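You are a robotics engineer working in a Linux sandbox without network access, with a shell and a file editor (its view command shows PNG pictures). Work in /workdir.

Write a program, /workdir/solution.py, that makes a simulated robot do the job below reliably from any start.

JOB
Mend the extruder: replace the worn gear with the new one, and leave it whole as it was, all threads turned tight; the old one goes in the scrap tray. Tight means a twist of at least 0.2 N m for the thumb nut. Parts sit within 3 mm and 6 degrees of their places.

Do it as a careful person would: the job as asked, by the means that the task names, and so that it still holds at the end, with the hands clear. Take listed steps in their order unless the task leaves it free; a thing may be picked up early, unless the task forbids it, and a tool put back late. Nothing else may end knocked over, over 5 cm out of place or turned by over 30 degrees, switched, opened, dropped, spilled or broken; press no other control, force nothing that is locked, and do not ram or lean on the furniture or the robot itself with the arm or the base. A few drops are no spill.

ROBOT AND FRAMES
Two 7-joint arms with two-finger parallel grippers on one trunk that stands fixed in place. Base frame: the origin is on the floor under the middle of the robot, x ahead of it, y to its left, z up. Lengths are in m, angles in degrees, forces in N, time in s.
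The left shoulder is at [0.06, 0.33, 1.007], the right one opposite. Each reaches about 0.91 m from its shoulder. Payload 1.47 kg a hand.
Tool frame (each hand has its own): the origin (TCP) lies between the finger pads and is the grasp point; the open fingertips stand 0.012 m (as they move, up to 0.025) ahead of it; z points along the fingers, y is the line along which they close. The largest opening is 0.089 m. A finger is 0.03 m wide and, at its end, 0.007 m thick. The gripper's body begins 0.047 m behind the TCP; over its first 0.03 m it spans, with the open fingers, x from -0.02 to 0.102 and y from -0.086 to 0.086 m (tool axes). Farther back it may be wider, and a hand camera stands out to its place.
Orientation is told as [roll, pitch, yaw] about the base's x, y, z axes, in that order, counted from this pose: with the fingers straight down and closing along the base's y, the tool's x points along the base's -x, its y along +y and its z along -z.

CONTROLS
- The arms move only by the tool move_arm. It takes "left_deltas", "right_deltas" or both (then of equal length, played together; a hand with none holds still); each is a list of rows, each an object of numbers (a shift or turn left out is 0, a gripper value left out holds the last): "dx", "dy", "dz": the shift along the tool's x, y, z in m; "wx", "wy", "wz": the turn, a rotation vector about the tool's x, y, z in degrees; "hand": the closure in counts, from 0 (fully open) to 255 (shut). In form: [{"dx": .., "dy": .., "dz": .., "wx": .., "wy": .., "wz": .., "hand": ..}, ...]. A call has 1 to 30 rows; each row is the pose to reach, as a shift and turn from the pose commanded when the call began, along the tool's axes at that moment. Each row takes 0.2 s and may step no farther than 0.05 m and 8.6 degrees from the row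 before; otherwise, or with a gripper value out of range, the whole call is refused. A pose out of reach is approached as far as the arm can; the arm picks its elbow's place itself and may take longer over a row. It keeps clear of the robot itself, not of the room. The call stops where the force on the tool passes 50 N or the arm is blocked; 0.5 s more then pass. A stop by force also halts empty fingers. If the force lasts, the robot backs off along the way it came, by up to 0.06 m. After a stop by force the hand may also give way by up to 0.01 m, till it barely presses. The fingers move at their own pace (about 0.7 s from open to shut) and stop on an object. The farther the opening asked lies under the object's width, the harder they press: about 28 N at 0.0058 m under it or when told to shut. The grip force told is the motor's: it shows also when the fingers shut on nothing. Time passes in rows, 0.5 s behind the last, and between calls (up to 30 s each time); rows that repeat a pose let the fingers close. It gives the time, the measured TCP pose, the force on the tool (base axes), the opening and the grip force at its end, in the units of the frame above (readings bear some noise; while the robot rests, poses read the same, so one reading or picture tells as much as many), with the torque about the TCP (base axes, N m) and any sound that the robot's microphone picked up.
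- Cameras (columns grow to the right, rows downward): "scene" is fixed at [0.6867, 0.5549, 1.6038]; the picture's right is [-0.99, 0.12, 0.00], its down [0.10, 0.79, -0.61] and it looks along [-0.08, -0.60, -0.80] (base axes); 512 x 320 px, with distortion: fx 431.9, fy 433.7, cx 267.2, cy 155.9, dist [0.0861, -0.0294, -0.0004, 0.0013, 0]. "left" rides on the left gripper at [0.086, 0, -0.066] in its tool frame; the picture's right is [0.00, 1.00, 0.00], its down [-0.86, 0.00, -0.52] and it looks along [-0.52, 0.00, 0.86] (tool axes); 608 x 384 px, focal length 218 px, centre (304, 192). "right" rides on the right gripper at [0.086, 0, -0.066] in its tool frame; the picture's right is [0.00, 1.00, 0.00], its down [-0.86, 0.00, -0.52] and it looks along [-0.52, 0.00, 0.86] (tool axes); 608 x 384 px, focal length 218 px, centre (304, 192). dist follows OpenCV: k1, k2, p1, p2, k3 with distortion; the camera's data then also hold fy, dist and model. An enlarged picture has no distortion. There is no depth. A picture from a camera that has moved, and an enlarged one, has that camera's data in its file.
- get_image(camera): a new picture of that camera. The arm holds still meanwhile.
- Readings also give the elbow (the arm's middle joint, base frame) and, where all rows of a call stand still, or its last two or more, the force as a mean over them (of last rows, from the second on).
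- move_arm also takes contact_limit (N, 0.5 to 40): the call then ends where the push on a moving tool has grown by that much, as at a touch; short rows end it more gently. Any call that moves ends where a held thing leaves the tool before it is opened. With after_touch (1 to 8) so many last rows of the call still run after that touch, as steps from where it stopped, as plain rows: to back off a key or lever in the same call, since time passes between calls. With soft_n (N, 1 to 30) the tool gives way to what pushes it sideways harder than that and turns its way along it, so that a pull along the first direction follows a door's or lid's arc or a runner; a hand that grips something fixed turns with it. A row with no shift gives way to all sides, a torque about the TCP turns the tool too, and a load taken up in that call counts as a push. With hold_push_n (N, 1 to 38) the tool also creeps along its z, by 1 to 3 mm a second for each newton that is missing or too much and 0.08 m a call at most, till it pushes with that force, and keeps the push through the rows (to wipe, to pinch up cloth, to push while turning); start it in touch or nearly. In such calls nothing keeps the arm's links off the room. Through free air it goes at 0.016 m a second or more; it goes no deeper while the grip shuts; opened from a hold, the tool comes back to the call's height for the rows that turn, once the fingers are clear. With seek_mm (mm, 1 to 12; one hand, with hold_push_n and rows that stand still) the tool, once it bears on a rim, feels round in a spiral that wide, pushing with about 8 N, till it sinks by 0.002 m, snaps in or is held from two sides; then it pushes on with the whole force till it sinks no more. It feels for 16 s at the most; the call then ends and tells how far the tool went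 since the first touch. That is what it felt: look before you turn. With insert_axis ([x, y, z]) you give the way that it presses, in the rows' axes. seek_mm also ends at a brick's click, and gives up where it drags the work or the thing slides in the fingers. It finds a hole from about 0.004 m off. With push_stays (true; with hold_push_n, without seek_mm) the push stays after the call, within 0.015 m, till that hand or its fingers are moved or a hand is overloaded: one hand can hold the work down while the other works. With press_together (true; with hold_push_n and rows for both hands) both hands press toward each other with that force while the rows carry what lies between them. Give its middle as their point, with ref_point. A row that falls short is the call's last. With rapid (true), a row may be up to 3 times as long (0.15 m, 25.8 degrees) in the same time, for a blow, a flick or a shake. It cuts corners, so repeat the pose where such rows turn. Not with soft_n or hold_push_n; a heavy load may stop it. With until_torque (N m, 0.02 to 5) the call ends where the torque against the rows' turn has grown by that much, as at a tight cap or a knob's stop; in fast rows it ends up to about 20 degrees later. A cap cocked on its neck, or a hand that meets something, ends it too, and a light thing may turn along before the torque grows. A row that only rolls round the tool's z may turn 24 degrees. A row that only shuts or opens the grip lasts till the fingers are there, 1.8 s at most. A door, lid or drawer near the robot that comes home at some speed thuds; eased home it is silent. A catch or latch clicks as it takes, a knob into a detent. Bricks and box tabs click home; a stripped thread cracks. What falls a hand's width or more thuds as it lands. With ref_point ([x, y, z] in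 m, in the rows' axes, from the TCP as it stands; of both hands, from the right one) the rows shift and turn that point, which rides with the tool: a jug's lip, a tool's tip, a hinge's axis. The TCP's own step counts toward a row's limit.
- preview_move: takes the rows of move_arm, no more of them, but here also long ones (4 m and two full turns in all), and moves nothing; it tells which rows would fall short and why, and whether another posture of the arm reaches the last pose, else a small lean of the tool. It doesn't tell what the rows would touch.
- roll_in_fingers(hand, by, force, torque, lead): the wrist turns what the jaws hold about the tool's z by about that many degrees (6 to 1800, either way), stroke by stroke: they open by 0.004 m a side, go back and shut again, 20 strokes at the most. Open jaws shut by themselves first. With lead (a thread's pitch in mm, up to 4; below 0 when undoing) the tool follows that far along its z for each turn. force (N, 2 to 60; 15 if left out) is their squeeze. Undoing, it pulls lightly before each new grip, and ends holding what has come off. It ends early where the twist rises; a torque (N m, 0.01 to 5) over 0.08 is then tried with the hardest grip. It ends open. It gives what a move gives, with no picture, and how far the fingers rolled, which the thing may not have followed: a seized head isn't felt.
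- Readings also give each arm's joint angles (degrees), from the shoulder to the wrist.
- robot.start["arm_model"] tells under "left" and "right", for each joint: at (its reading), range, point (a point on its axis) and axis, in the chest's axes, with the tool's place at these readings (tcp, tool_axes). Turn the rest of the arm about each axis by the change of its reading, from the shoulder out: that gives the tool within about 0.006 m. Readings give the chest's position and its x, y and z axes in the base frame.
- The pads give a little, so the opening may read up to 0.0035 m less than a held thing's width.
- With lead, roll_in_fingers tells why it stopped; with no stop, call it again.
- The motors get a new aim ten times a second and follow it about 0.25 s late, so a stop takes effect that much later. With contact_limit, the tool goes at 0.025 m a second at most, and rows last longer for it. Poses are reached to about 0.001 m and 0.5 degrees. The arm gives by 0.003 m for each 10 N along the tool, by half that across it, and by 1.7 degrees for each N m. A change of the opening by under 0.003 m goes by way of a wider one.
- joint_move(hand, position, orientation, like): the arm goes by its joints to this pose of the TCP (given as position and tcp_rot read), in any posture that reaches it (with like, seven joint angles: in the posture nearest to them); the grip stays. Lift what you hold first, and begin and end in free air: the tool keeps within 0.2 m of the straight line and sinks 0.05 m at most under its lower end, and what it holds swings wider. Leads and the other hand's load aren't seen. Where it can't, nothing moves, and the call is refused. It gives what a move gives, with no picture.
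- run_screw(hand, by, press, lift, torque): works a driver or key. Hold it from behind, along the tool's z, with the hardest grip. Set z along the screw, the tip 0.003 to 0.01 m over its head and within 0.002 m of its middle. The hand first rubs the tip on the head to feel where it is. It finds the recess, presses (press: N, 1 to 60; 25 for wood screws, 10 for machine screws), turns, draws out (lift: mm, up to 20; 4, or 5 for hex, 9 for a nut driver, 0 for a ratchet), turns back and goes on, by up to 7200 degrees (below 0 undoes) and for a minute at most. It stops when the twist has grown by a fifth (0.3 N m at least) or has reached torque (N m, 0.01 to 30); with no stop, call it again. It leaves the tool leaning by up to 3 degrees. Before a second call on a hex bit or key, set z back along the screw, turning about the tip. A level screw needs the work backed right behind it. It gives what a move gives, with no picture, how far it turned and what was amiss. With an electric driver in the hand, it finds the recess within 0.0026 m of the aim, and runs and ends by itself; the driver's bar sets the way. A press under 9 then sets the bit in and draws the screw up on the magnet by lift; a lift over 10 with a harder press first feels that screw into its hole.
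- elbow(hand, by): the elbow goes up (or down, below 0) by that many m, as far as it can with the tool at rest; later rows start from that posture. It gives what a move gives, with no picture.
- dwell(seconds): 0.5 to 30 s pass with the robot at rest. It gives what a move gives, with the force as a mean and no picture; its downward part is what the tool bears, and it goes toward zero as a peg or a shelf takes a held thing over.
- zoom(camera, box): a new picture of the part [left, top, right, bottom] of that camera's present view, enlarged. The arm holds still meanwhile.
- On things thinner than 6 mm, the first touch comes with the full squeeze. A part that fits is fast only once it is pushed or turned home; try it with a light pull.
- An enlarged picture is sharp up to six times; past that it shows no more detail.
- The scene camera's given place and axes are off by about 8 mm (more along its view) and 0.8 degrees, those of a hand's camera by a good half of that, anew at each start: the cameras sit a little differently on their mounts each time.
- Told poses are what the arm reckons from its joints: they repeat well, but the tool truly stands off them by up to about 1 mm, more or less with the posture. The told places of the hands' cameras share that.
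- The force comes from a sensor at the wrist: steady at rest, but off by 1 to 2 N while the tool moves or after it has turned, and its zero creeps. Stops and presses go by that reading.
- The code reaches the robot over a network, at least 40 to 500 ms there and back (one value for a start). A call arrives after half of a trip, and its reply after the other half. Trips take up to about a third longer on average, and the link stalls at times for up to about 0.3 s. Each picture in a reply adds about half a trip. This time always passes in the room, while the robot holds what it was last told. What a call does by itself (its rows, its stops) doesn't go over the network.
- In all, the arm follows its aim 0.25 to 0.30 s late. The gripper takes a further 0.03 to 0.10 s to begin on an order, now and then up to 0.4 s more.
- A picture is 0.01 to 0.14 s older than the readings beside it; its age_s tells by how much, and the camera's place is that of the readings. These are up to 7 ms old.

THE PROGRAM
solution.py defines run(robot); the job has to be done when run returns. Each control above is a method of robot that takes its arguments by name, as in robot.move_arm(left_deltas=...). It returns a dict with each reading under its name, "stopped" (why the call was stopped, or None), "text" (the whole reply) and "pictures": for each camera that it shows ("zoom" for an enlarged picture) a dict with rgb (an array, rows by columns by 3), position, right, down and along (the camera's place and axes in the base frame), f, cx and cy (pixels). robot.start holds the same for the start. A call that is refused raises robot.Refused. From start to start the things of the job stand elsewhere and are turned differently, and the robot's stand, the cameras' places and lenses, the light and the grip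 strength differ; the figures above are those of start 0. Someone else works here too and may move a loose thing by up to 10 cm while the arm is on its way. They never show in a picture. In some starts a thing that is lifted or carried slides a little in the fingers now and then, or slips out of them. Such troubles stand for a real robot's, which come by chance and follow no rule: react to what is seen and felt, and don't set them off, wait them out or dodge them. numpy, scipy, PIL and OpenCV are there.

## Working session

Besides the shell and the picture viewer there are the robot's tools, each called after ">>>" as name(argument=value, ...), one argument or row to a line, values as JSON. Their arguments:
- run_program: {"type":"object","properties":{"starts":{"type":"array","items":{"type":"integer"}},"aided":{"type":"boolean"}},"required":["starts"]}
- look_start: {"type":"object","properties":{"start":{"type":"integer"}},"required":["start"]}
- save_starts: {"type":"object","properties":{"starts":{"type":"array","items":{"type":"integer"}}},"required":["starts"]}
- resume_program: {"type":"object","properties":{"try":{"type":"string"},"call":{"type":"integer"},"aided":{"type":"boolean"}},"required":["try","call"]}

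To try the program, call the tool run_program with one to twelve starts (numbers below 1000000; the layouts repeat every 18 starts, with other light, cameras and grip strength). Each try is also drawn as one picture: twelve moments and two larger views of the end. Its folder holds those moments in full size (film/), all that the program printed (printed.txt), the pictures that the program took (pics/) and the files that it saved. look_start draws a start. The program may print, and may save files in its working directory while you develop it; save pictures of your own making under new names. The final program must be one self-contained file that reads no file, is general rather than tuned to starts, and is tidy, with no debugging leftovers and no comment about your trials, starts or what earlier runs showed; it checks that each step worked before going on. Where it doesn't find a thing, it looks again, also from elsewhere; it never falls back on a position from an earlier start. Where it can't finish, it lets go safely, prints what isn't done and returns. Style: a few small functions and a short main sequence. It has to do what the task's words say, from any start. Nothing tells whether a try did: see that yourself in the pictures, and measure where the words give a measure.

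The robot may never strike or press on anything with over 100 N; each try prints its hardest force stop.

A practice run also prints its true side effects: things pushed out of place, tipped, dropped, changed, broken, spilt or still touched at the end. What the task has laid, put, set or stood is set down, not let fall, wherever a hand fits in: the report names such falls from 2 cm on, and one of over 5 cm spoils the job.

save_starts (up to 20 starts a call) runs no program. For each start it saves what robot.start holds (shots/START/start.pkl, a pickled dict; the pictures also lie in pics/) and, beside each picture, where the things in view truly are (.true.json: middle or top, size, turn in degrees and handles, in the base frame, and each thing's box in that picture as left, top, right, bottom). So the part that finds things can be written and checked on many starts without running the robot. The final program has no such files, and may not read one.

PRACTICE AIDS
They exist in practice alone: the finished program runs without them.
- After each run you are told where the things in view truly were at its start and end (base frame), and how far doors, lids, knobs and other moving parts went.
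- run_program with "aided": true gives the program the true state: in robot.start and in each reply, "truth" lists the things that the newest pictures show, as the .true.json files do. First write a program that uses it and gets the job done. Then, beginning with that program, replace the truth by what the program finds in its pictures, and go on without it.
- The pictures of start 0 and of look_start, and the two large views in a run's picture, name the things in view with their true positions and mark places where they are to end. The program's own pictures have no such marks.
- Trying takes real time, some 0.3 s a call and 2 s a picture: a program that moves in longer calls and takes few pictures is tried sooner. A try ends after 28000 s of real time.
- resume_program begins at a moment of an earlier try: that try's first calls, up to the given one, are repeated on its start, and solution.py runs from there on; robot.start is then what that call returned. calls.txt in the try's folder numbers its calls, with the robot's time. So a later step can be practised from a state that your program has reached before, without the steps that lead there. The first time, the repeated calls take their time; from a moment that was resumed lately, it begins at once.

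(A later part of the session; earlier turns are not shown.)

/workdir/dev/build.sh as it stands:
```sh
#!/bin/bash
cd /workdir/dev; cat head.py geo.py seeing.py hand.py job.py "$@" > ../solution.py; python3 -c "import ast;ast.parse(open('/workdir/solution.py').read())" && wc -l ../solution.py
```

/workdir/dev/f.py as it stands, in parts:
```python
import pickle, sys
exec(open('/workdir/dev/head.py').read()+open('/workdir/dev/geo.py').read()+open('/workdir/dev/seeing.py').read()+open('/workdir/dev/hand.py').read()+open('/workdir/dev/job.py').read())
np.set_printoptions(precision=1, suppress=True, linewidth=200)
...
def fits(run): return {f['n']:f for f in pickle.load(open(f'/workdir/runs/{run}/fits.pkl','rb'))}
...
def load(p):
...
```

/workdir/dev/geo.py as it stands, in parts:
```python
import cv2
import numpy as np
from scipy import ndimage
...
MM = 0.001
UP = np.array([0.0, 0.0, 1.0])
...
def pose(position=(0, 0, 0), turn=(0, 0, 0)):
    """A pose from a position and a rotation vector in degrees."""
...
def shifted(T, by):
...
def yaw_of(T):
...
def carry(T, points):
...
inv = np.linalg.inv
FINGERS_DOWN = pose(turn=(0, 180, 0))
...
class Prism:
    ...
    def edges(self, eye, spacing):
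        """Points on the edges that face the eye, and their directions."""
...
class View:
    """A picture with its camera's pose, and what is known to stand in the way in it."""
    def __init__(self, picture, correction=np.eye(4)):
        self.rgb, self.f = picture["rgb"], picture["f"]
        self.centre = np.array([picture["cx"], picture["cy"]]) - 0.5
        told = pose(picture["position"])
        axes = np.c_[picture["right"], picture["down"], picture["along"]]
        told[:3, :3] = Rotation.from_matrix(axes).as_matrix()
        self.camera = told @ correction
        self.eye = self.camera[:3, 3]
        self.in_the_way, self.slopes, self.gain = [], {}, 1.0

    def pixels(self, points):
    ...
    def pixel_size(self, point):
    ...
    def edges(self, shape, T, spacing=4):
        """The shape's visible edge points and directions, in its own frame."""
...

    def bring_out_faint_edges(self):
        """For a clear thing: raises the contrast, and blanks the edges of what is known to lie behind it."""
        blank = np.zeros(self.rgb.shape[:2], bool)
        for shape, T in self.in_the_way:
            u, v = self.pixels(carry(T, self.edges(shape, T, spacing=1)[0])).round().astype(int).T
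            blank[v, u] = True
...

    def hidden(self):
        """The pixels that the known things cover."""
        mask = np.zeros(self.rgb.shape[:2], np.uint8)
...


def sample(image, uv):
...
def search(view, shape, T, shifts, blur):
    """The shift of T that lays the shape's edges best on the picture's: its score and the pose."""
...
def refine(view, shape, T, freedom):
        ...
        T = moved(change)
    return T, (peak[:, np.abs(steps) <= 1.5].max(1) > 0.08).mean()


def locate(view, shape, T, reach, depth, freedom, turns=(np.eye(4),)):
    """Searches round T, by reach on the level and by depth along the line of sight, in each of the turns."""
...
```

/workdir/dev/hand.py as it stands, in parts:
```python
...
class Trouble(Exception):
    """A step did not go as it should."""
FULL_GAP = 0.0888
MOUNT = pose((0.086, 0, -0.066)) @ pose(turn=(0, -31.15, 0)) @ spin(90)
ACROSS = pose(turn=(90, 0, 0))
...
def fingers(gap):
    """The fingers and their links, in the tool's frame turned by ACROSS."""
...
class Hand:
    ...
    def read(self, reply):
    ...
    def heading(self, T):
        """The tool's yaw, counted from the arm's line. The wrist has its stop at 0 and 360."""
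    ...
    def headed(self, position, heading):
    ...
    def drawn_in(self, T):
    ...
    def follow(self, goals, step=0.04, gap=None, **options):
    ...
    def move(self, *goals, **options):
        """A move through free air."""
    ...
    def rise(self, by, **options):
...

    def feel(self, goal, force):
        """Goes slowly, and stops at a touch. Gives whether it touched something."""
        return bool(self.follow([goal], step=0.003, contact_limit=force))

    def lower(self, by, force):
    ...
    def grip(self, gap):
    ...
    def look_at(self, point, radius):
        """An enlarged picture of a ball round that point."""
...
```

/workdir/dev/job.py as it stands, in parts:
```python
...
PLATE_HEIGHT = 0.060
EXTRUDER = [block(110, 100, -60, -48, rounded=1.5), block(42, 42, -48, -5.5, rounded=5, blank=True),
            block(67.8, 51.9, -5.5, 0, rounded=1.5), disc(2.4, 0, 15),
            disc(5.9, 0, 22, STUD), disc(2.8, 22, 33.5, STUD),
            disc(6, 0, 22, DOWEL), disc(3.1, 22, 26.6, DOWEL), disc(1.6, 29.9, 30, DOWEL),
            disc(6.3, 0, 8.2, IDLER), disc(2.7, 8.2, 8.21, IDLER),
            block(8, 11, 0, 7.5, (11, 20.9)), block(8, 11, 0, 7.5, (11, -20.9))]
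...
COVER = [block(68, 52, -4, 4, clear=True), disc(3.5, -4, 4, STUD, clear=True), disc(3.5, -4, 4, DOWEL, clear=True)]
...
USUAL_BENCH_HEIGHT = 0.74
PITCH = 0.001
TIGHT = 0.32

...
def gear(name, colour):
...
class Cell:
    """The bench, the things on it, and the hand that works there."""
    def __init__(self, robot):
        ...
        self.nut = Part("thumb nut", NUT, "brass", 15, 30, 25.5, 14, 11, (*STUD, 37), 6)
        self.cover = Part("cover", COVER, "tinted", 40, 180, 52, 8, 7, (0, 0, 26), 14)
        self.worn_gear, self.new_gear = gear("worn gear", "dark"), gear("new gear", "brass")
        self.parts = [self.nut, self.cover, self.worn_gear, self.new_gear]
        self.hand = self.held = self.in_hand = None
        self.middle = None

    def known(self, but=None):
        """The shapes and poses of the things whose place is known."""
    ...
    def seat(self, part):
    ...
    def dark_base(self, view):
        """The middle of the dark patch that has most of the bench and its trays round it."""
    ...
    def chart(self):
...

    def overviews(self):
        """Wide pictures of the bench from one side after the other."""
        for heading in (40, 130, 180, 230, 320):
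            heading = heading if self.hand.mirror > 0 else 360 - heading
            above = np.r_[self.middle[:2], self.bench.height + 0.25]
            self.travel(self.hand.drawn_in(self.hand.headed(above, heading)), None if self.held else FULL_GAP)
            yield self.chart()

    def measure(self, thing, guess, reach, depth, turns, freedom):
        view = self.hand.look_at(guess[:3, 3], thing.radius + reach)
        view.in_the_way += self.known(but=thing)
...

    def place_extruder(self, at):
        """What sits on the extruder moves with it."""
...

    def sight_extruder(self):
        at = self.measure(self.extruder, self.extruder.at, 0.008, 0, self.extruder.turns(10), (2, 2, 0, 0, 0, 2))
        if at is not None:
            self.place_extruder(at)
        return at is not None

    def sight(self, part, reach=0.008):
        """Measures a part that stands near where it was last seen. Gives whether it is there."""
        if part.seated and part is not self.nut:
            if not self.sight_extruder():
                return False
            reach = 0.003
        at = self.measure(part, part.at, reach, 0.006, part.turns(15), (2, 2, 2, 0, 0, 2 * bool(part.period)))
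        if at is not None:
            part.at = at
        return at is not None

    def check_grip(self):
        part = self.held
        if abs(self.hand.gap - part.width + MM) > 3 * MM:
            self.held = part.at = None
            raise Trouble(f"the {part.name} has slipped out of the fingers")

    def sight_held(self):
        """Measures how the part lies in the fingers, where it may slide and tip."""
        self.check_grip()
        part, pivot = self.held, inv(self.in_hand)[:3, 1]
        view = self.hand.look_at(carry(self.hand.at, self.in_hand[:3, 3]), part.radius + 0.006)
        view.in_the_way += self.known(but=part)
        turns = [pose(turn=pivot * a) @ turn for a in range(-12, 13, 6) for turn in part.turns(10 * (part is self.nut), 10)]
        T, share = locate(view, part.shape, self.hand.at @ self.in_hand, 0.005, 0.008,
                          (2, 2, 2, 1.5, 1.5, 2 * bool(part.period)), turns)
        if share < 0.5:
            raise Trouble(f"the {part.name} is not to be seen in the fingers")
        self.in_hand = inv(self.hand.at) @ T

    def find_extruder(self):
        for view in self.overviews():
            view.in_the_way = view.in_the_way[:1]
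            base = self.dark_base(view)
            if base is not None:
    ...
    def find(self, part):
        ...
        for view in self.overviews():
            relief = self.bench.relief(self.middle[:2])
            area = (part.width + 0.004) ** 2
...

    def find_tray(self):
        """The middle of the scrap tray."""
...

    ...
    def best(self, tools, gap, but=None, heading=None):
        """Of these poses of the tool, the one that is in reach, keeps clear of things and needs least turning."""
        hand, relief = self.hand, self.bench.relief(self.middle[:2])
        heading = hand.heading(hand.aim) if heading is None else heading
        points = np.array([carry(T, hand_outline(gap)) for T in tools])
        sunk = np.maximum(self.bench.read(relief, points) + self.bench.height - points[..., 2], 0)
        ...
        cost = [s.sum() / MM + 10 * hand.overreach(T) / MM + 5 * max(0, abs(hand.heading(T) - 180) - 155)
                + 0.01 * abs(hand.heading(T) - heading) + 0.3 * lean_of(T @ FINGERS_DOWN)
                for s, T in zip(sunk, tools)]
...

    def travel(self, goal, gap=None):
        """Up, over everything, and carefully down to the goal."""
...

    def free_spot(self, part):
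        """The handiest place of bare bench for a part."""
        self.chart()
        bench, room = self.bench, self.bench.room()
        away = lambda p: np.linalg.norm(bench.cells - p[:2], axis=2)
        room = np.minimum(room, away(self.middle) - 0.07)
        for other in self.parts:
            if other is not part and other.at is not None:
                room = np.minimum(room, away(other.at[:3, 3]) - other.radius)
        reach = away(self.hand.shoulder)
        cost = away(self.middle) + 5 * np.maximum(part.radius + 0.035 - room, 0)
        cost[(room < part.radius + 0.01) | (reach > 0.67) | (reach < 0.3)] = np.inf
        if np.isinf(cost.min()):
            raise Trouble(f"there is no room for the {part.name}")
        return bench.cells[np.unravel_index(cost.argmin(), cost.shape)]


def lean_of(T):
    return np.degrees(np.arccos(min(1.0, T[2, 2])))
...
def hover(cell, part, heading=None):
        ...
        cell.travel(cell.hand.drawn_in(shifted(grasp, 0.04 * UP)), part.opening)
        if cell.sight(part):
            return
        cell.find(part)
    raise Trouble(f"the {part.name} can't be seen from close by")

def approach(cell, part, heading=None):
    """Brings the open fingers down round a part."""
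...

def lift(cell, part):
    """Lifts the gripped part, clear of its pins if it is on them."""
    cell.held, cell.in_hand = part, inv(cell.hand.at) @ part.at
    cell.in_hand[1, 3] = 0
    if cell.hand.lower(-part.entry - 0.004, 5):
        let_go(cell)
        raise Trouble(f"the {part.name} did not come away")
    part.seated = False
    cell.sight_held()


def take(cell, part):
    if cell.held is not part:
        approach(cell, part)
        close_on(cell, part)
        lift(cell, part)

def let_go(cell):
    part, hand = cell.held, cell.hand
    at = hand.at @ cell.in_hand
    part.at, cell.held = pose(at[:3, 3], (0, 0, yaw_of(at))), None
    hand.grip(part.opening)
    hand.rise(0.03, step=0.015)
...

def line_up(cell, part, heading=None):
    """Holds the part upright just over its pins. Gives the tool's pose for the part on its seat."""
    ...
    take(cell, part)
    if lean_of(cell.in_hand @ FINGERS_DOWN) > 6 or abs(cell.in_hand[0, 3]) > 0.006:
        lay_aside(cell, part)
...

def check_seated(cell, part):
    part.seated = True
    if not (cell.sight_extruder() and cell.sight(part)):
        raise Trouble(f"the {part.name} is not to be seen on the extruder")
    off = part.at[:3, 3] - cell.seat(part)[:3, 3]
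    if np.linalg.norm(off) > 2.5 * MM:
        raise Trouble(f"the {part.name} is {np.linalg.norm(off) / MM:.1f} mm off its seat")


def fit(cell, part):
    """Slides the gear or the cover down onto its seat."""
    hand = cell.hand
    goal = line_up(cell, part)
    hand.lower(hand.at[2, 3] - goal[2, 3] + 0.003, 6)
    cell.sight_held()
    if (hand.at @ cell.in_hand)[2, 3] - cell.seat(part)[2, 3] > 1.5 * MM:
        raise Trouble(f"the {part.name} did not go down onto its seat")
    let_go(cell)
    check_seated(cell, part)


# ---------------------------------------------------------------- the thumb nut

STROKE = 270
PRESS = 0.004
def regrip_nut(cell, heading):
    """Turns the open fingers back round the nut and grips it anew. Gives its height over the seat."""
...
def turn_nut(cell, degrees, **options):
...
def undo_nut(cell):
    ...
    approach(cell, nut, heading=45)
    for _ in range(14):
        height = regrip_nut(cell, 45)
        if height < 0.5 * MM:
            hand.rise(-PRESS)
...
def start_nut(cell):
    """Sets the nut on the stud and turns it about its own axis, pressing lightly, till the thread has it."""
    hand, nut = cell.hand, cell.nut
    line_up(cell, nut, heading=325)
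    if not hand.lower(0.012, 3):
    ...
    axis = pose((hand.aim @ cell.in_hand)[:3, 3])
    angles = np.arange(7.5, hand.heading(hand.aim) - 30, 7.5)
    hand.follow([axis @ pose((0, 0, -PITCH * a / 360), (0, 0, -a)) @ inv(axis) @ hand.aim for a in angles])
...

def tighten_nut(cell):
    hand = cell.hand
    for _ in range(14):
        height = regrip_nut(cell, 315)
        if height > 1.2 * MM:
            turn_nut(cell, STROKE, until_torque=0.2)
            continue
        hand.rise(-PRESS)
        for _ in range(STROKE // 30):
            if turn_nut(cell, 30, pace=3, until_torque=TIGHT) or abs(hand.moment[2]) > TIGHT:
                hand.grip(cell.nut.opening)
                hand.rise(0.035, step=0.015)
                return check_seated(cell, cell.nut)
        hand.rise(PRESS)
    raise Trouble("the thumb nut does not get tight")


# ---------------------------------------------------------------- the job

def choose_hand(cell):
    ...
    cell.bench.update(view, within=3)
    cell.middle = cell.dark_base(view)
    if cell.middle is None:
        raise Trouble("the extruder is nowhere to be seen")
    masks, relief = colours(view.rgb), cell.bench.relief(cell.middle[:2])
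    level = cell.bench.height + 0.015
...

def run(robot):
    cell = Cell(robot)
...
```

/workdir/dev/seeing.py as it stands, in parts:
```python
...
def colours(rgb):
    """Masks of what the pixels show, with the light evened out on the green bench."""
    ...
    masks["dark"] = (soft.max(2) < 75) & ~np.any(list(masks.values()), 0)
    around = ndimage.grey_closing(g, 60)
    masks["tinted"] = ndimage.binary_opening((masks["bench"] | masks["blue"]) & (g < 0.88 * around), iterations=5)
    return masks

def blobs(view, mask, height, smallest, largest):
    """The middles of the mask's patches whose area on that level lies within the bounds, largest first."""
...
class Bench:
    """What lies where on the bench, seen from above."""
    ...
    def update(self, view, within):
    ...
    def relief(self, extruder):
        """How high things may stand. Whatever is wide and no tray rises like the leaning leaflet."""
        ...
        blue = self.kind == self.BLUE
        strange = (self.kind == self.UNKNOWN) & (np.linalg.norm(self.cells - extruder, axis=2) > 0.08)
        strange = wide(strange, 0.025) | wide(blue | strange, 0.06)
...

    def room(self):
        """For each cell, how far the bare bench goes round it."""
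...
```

```bash
cd /workdir/dev; python3 - <<'E'
s=open('head.py').read()
print(s)
s=open('geo.py').read()
a=s.index("    def bring_out_faint_edges"); b=s.index("    def hidden(self)")
s=s[:a]+'''    def bring_out_faint_edges(self, but=False):
        """For a clear thing: raises the contrast, and blanks the edges of what is known to lie behind it."""
        blank = np.zeros(self.rgb.shape[:2], bool) | but
        for shape, T in self.in_the_way:
            u, v = self.pixels(carry(T, self.edges(shape, T, spacing=1)[0])).round().astype(int).T
            blank[v, u] = True
        self.gain = np.float32(2.5) * ~ndimage.binary_dilation(blank, iterations=4)[..., None]

'''+s[b:]
s=s.replace("""        self.in_the_way, self.slopes, self.gain = [], {}, 1.0
""","""        self.in_the_way, self.slopes = [], {}
        self.gain = np.ones(self.rgb.shape[:2] + (1,), np.float32)
""")
s=s.replace("""    return T, (peak[:, np.abs(steps) <= 1.5].max(1) > 0.08).mean()
""","""    found = peak[:, np.abs(steps) <= 1.5].max(1) > 0.08
    counted = found | (sample(view.gain, uv[None])[0] > 0)
    unhidden = sum(len(p.edges(carry(inv(T), view.eye), 4 * view.pixel_size(T[:3, 3]))[0]) for p in shape[:1])
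    return T, found.sum() / max(counted.sum(), 0.4 * unhidden)
""")
s=s.replace("""    unhidden = sum(len(p.edges(carry(inv(T), view.eye), 4 * view.pixel_size(T[:3, 3]))[0]) for p in shape[:1])
""","""    unhidden = len(shape[0].edges(carry(inv(T), view.eye), 4 * view.pixel_size(T[:3, 3]))[0])
""")
open('geo.py','w').write(s)

s=open('seeing.py').read()
s=s.replace("""    around = ndimage.grey_closing(g, 60)
    masks["tinted"] = ndimage.binary_opening((masks["bench"] | masks["blue"]) & (g < 0.88 * around), iterations=5)
""","""    masks["other"] = ndimage.binary_opening(~(masks["bench"] | masks["red"] | masks["blue"]), iterations=2)
""")
s=s.replace('''    def room(self):''','''    def shows(self, kind, middle, radius):
        """Whether the bench is of that kind all round a point."""
        return np.mean(self.kind[self.away(middle) < radius] == kind) > 0.8

    def away(self, point):
        return np.linalg.norm(self.cells - point[:2], axis=2)

    def room(self):''')
s=s.replace("(np.linalg.norm(self.cells - extruder, axis=2) > 0.08)","(self.away(extruder) > 0.08)")
open('seeing.py','w').write(s)

s=open('hand.py').read()
s=s.replace('''    def feel(self, goal, force):
        """Goes slowly, and stops at a touch. Gives whether it touched something."""
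        return bool(self.follow([goal], step=0.003, contact_limit=force))
''','''    def feel(self, goal, force):
        """Goes slowly, and stops at a touch. Gives whether it touched something."""
        return bool(self.follow([goal], step=0.005 if force > 6 else 0.003, contact_limit=force))
''')
open('hand.py','w').write(s)

s=open('job.py').read()
s=s.replace('"cover", COVER, "tinted"','"cover", COVER, "clear"').replace('gear("worn gear", "dark")','gear("worn gear", "other")')
s=s.replace("TIGHT = 0.32","TIGHT = 0.3")
s=s.replace("""        self.middle = None

    def known""","""        self.middle = self.tray = None
        self.headings = deque((40, 130, 180, 230, 320))

    def known""")
a=s.index("    def overviews(self):"); b=s.index("    def measure(")
s=s[:a]+'''    def overviews(self):
        """Wide pictures of the bench from one side after the other."""
        for _ in range(len(self.headings)):
            above = np.r_[self.middle[:2], self.bench.height + 0.25]
            goal = self.hand.headed(above, self.hand.mirror * self.headings[0])
            self.travel(self.hand.drawn_in(goal), None if self.held else FULL_GAP)
            yield self.chart()
            self.headings.rotate(-1)

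'''+s[b:]
a=s.index("    def measure("); b=s.index("    def place_extruder")
s=s[:a]+'''    def measure(self, thing, guess, reach, depth, turns):
        """The thing's pose near a guess, standing level, and the share of its edges that show there."""
        view = self.hand.look_at(guess[:3, 3], thing.radius + reach)
        view.in_the_way += self.known(but=thing)
        freedom = (2, 2, 2 * bool(depth), 0, 0, 2 * bool(thing.period))
        return locate(view, thing.shape, guess, reach, depth, freedom, turns)

'''+s[b:]
a=s.index("    def sight_extruder("); b=s.index("    def find_tray")
s=s[:a]+'''    def sight_extruder(self):
        at, share = self.measure(self.extruder, self.extruder.at, 0.008, 0, self.extruder.turns(10))
        if share > SEEN:
            self.place_extruder(at)
        return share > SEEN

    def sight(self, part, reach=0.008):
        """Measures a part that stands near where it was last seen. Gives whether it is there."""
        at, share = self.measure(part, part.at, reach, 0.006, part.turns(15))
        if share > SEEN:
            part.at = at
        return share > SEEN

    def sight_seated(self, part):
        return self.sight_extruder() and self.sight(part, 0.003)

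    def check_grip(self):
        part = self.held
        if abs(self.hand.gap - part.width + MM) > 3 * MM:
            self.held = part.at = None
            raise Trouble(f"the {part.name} has slipped out of the fingers")

    def sight_held(self):
        """Measures how the part lies in the fingers, where it may slide and tip."""
        self.check_grip()
        part, pivot = self.held, inv(self.in_hand)[:3, 1]
        view = self.hand.look_at(carry(self.hand.at, self.in_hand[:3, 3]), part.radius + 0.006)
        view.in_the_way += self.known(but=part)
        yaws = part.turns(10 * (part is self.nut), 10)
        turns = [pose(turn=pivot * a) @ yaw for a in range(-12, 13, 6) for yaw in yaws]
        freedom = (2, 1, 2, 0, 1.5, 0) if part is self.cover else (2, 2, 2, 1.5, 1.5, 2 * bool(part.period))
        T, share = locate(view, part.shape, self.hand.at @ self.in_hand, 0.005, 0.008, freedom, turns)
        if share < SEEN:
            raise Trouble(f"the {part.name} is not to be seen in the fingers")
        self.in_hand = inv(self.hand.at) @ T

    def find_extruder(self):
        for view in self.overviews():
            view.in_the_way = view.in_the_way[:1]
            base = self.dark_base(view)
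            if base is not None:
                guess = pose(np.r_[base[:2], self.bench.height + PLATE_HEIGHT])
                depth = 0.015 if self.extruder.at is None else 0
                at, share = self.measure(self.extruder, guess, 0.02, depth, self.extruder.turns())
                if share > SEEN:
                    self.place_extruder(at)
                    return self.chart()
        raise Trouble("the extruder is nowhere to be seen")

    def guesses(self, part, view):
        """Where a part might stand in a wide picture: small patches of its colour, or a clear one's outline."""
        bench, masks = self.bench, colours(view.rgb)
        low = bench.relief(self.middle) < 0.04
        middle = pose(np.r_[self.middle[:2], bench.height + part.height / 2])
        if part.colour == "clear":
            view.bring_out_faint_edges(but=masks["red"] | masks["blue"] | masks["dark"] | view.hidden())
            shifts = bench.cells[low & (bench.away(self.middle) < 0.3)] - self.middle[:2]
            found = [search(view, part.shape[:1], middle @ turn, np.c_[shifts, 0 * shifts[:, 0]], 2.0)
                     for turn in part.turns()]
            return [T for _, T in sorted(found, key=lambda f: -f[0])[:2]]
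        if part.colour == "brass":
            view.in_the_way = [(shape, T) for shape, T in view.in_the_way if shape not in (EXTRUDER, COVER)]
        area = (part.width + 0.004) ** 2
        patches = blobs(view, masks[part.colour] & ~view.hidden(), bench.height + part.height, 0.15 * area, 4 * area)
        patches = sorted((p for p in patches if bench.read(low, p)), key=lambda p: np.linalg.norm(p - self.middle))
        return [pose(p - part.height / 2 * UP) for p in patches[:5]]

    def find(self, part):
        """Looks all over the bench for a part."""
        if part.seated:
            return self.find_extruder()
        part.at = None
        for view in self.overviews():
            found = [self.measure(part, T, 0.012, 0.015, part.turns(15)) for T in self.guesses(part, view)]
            at, share = max(found, key=lambda f: f[1], default=(None, 0))
            if share > SEEN + 0.1:
                part.at = at
                return view
        raise Trouble(f"the {part.name} is nowhere to be seen")

'''+s[b:]
s=s.replace("PITCH = 0.001\n","SEEN = 0.5\nPITCH = 0.001\n")
s=s.replace("self.bench.relief(self.middle[:2])","self.bench.relief(self.middle)").replace("cell.bench.relief(cell.middle[:2])","cell.bench.relief(cell.middle)")
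s=s.replace("""        heading = hand.heading(hand.aim) if heading is None else heading
""","""        heading, weight = (hand.heading(hand.aim), 0.01) if heading is None else (heading, 10)
""").replace("+ 0.01 * abs(hand.heading(T) - heading) + 0.3 * lean_of","+ weight * abs(hand.heading(T) - heading) + 0.3 * lean_of")
a=s.index("    def free_spot("); b=s.index("def lean_of")
s=s[:a]+'''    def free_spot(self, part):
        """The handiest place of bare bench for a part."""
        bench = self.bench
        room = np.minimum(bench.room(), bench.away(self.middle) - 0.07)
        for other in self.parts:
            if other is not part and other.at is not None:
                room = np.minimum(room, bench.away(other.at[:3, 3]) - other.radius)
        reach = bench.away(self.hand.shoulder)
        cost = bench.away(self.middle) + 5 * np.maximum(part.radius + 0.035 - room, 0)
        cost[(room < part.radius + 0.01) | (reach > 0.67) | (reach < 0.3)] = np.inf
        if np.isinf(cost.min()):
            raise Trouble(f"there is no room for the {part.name}")
        return bench.cells[np.unravel_index(cost.argmin(), cost.shape)]


'''+s[b:]
s=s.replace("""        if cell.sight(part):
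            return
        cell.find(part)
""","""        if cell.sight_seated(part) if part.seated else cell.sight(part):
            return
        cell.headings.rotate(-1)
        cell.find(part)
""")
a=s.index("def lift(cell"); b=s.index("def take(cell")
s=s[:a]+'''def lift(cell, part):
    """Lifts the gripped part, clear of its pins if it is on them. The pads have squared and centred it."""
    cell.held, cell.in_hand = part, inv(cell.hand.at) @ part.at
    cell.in_hand[1, 3] = 0
    if part is cell.cover:
        y = cell.in_hand[:3, 1]
        cell.in_hand[:3, :3] = pose(turn=np.degrees(np.cross(y, (0, np.sign(y[1]), 0))))[:3, :3] @ cell.in_hand[:3, :3]
    if cell.hand.lower(-part.entry - 0.004, 5):
        let_go(cell)
        raise Trouble(f"the {part.name} did not come away")
    part.seated = False
    cell.sight_held()


'''+s[b:]
a=s.index("def let_go(cell"); b=s.index("def line_up(cell")
s=s[:a]+'''def leave(cell):
    """Notes where the held part now stands by itself."""
    part, at = cell.held, cell.hand.at @ cell.in_hand
    part.at, cell.held = pose(at[:3, 3], (0, 0, yaw_of(at))), None
    off = at[:3, 3] - cell.seat(part)[:3, 3]
    part.seated = np.linalg.norm(off[:2]) < 0.004 and off[2] < part.entry + MM


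def let_go(cell):
    cell.hand.grip(cell.held.opening)
    leave(cell)
    cell.hand.rise(0.03, step=0.015)


def set_down(cell, spot, floor, kind):
    """Stands the held part on a spot, feeling for the floor there."""
    part, hand = cell.held, cell.hand
    stand = np.r_[spot[:2], floor + part.height / 2]
    placings = lambda: [pose(stand, (0, 0, a)) @ inv(cell.in_hand) for a in range(0, 360, 15)]
    cell.travel(shifted(cell.best(placings(), part.opening, part), 0.025 * UP))
    cell.chart()
    if not cell.bench.shows(kind, spot, part.radius + 0.01):
        raise Trouble(f"the place for the {part.name} has changed")
    cell.sight_held()
    touched = hand.feel(shifted(cell.best(placings(), part.opening, part), 0.008 * UP), 3) or hand.lower(0.014, 3)
    cell.check_grip()
    if not touched or (hand.at @ cell.in_hand)[2, 3] - stand[2] > 0.004:
        raise Trouble(f"the {part.name} did not come to stand")
    let_go(cell)
    if not cell.sight(part):
        part.at = None
        raise Trouble(f"the {part.name} is not where it was set down")


def lay_aside(cell, part):
    take(cell, part)
    set_down(cell, cell.free_spot(part), cell.bench.height, Bench.FREE)


'''+s[b:]
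s=s.replace("lean_of(cell.in_hand @ FINGERS_DOWN) > 6 or","lean_of(cell.in_hand @ FINGERS_DOWN) > 12 or")
a=s.index("def check_seated("); b=s.index("# ---------------------------------------------------------------- the thumb nut")
s=s[:a]+'''def check_seated(cell, part):
    if not cell.sight_seated(part):
        raise Trouble(f"the {part.name} is not to be seen on the extruder")
    off = part.at[:3, 3] - cell.seat(part)[:3, 3]
    if np.linalg.norm(off) > 2.5 * MM:
        raise Trouble(f"the {part.name} is {np.linalg.norm(off) / MM:.1f} mm off its seat")


def fit(cell, part):
    """Slides the gear or the cover down onto its seat."""
    hand = cell.hand
    goal = line_up(cell, part)
    hand.lower(hand.at[2, 3] - goal[2, 3] + 0.003, 6)
    cell.check_grip()
    if (hand.at @ cell.in_hand)[2, 3] - cell.seat(part)[2, 3] > 1.5 * MM:
        raise Trouble(f"the {part.name} did not go down onto its seat")
    let_go(cell)
    check_seated(cell, part)


'''+s[b:]
s=s.replace("""    for _ in range(14):
        height = regrip_nut(cell, 45)
        if height < 0.5 * MM:""","""    for stroke in range(14):
        height = regrip_nut(cell, 45)
        if stroke == 0 or height < 0.4 * MM:""")
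s=s.replace("""    at = hand.at @ cell.in_hand
    nut.at, nut.seated, cell.held = pose(at[:3, 3], (0, 0, yaw_of(at))), True, None
""","""    leave(cell)
""")
s=s.replace("line_up(cell, nut, heading=325)","line_up(cell, nut, heading=315)").replace("hand.heading(hand.aim) - 30, 7.5)","STROKE, 7.5)")
a=s.index("def tighten_nut("); b=s.index("# ---------------------------------------------------------------- the job")
s=s[:a]+'''def tighten_nut(cell):
    """Runs the nut down. For the last of it the hand goes slowly and presses the extruder onto the bench."""
    hand = cell.hand
    for _ in range(14):
        if regrip_nut(cell, 315) > 1.3 * MM:
            turn_nut(cell, STROKE, until_torque=0.2)
            continue
        hand.rise(-PRESS)
        for _ in range(STROKE // 45):
            missing = TIGHT - float(hand.moment[2])
            if missing < 0.03 or turn_nut(cell, 45, pace=3, until_torque=missing):
                hand.grip(cell.nut.opening)
                hand.rise(0.035, step=0.015)
                return check_seated(cell, cell.nut)
        hand.rise(PRESS)
    raise Trouble("the thumb nut does not get tight")


'''+s[b:]
s=s.replace("""    cell.middle = cell.dark_base(view)
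    if cell.middle is None:
        raise Trouble("the extruder is nowhere to be seen")
""","""    cell.middle = cell.dark_base(view)
    if cell.middle is None:
        cell.middle = np.array([0.55, 0, cell.bench.height])
""")
a=s.index("def run(robot)")
s=s[:a]+'''def take_off_nut(cell):
    if cell.nut.seated:
        undo_nut(cell)
    lay_aside(cell, cell.nut)


def scrap_worn_gear(cell):
    tray = cell.find_tray()
    take(cell, cell.worn_gear)
    set_down(cell, tray, cell.bench.height + 0.004, Bench.RED)


def screw_on_nut(cell):
    if cell.nut.seated:
        approach(cell, cell.nut, heading=315)
    else:
        start_nut(cell)
    tighten_nut(cell)


def back_off(cell):
    """Frees the hand from whatever it was at. A part that is stuck is let go."""
    hand = cell.hand
    if not cell.held:
        hand.grip(hand.gap + 0.012)
    if hand.lower(-0.03, 10) and cell.held:
        let_go(cell)


def attempt(cell, step, tries=6):
    """Gives whether the step was done. After a mishap it begins anew from how things then stand."""
    for again in range(tries):
        try:
            if again and cell.hand:
                back_off(cell)
            step(cell)
            return True
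        except (Trouble, cell.robot.Refused) as trouble:
            print(f"Mishap: {trouble}.")
    return False


def withdraw(cell):
    """Sets down what the hand still holds and lifts it clear."""
    if cell.held:
        lay_aside(cell, cell.held)
    cell.hand.grip(cell.hand.gap + 0.012)
    cell.hand.move(cell.hand.drawn_in(shifted(cell.hand.aim, (cell.bench.height + 0.25 - cell.hand.aim[2, 3]) * UP)))


STEPS = [("choose an arm", choose_hand),
         ("find the extruder and the new gear", survey),
         ("take off the thumb nut", take_off_nut),
         ("take off the cover", lambda cell: lay_aside(cell, cell.cover)),
         ("put the worn gear in the scrap tray", scrap_worn_gear),
         ("fit the new gear", lambda cell: fit(cell, cell.new_gear)),
         ("fit the cover", lambda cell: fit(cell, cell.cover)),
         ("screw the thumb nut on tight", screw_on_nut)]


def run(robot):
    cell = Cell(robot)
    to_do = list(STEPS)
    while to_do and attempt(cell, to_do[0][1]):
        to_do.pop(0)
    if cell.hand:
        attempt(cell, withdraw)
    print("Not done: " + ", ".join(name for name, _ in to_do) + "." if to_do else "The extruder is mended.")
'''
s=s.replace("self.middle = self.tray = None","self.middle = None")
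open('job.py','w').write(s)
s=open('geo.py').read()
s=s.replace("import cv2\n","from collections import deque\n\nimport cv2\n",1)
open('geo.py','w').write(s)
E
./build.sh dbg.py; python3 - <<'E'
exec(open('/workdir/dev/f.py').read())
import time
# cover sweep on wide pictures
class H: pass
for s,p,true in [(1,'146_left',(.428,.037)),(0,'145_left',(.607,.185)),(5,'146_right',None),(2,'149_left',None)]:
    F=fits(f'008_start{s}')
    ex=[f for f in F.values() if f['name']=='extruder'][0]['R']
    cov=[f for f in F.values() if f['name']=='cover' and f['who'].startswith('sight<set_down')][0]['R']
    d=load(f'/workdir/runs/008_start{s}/pics/{p}.png'); v=View(d)
    tool=v.camera@inv(MOUNT)
    v.in_the_way=[(fingers(.018),tool@ACROSS),(EXTRUDER,ex)]
    c=Cell(None); c.middle=ex[:3,3]
    c.bench.update(View(load(f'/workdir/runs/008_start{s}/pics/000_scene.png')),3); c.bench.update(v,.5)
    t=time.time(); G=c.guesses(c.cover,v)
    print(s,cov[:3,3]*1000,yaw_of(cov),[(T[:3,3]*1000,round(yaw_of(T))) for T in G],time.time()-t)
E
```

```text
"""Mends the extruder: nut off, cover off, worn gear to the scrap tray, new gear on, cover on, nut tight.

One arm does the work. Things are spotted by colour and then measured by laying their edges on
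enlarged pictures of the hand's camera, anew before every grasp and every fitting.
"""

1169 ../solution.py
1 [429.   36.6 743.1] -149.90288678890477 [(array([572.2,  22.3, 744. ]), -90), (array([572.2,  22.3, 744. ]), -85)] 0.16682934761047363
0 [608.1 184.2 743.1] -119.80954181059197 [(array([680.6,  58.4, 744. ]), -90), (array([680.6,  58.4, 744. ]), -85)] 0.15473556518554688
5 [540.1  57.1 743.6] -120.17342943810571 [(array([639.4, -47.6, 744. ]), -90), (array([639.4, -47.6, 744. ]), -85)] 0.12469649314880371
2 [588.5 205.4 742.5] -120.08103646589598 [(array([605.5,  59.8, 744. ]), -90), (array([605.5,  59.8, 744. ]), -85)] 0.15215706825256348
```

```bash
cd /workdir/dev; python3 - <<'E'
s=open('job.py').read()
s=s.replace("""            shifts = bench.cells[low""","""            view.in_the_way = []
            shifts = bench.cells[low""")
open('job.py','w').write(s)
E
./build.sh dbg.py; cat > t9.py <<'E'
exec(open('/workdir/dev/f.py').read())
import time
for s,p,true in [(1,'146_left',(.428,.037)),(0,'145_left',(.607,.185)),(5,'146_right',None),(2,'149_left',None)]:
    F=fits(f'008_start{s}')
    ex=[f for f in F.values() if f['name']=='extruder'][0]['R']
    cov=[f for f in F.values() if f['name']=='cover' and f['who'].startswith('sight<set_down')][0]['R']
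    d=load(f'/workdir/runs/008_start{s}/pics/{p}.png'); v=View(d)
    tool=v.camera@inv(MOUNT)
    v.in_the_way=[(fingers(.018),tool@ACROSS),(EXTRUDER,ex)]
    c=Cell(None); c.middle=ex[:3,3]
    c.bench.update(View(load(f'/workdir/runs/008_start{s}/pics/000_scene.png')),3); c.bench.update(v,.5)
    t=time.time(); G=c.guesses(c.cover,v)
    print(s,cov[:3,3]*1000,yaw_of(cov),[(T[:3,3]*1000,round(yaw_of(T))) for T in G],time.time()-t)
E
python3 t9.py
```

```text
1170 ../solution.py
1 [429.   36.6 743.1] -149.90288678890477 [(array([488.,  76., 744.]), 25), (array([460.,   8., 744.]), -60)] 2.5686769485473633
0 [608.1 184.2 743.1] -119.80954181059197 [(array([608., 180., 744.]), 60), (array([612., 180., 744.]), 65)] 2.6214780807495117
5 [540.1  57.1 743.6] -120.17342943810571 [(array([ 648., -220.,  744.]), 50), (array([ 648., -220.,  744.]), 45)] 2.214411973953247
2 [588.5 205.4 742.5] -120.08103646589598 [(array([592., 208., 744.]), 60), (array([592., 208., 744.]), 55)] 2.3509490489959717
```

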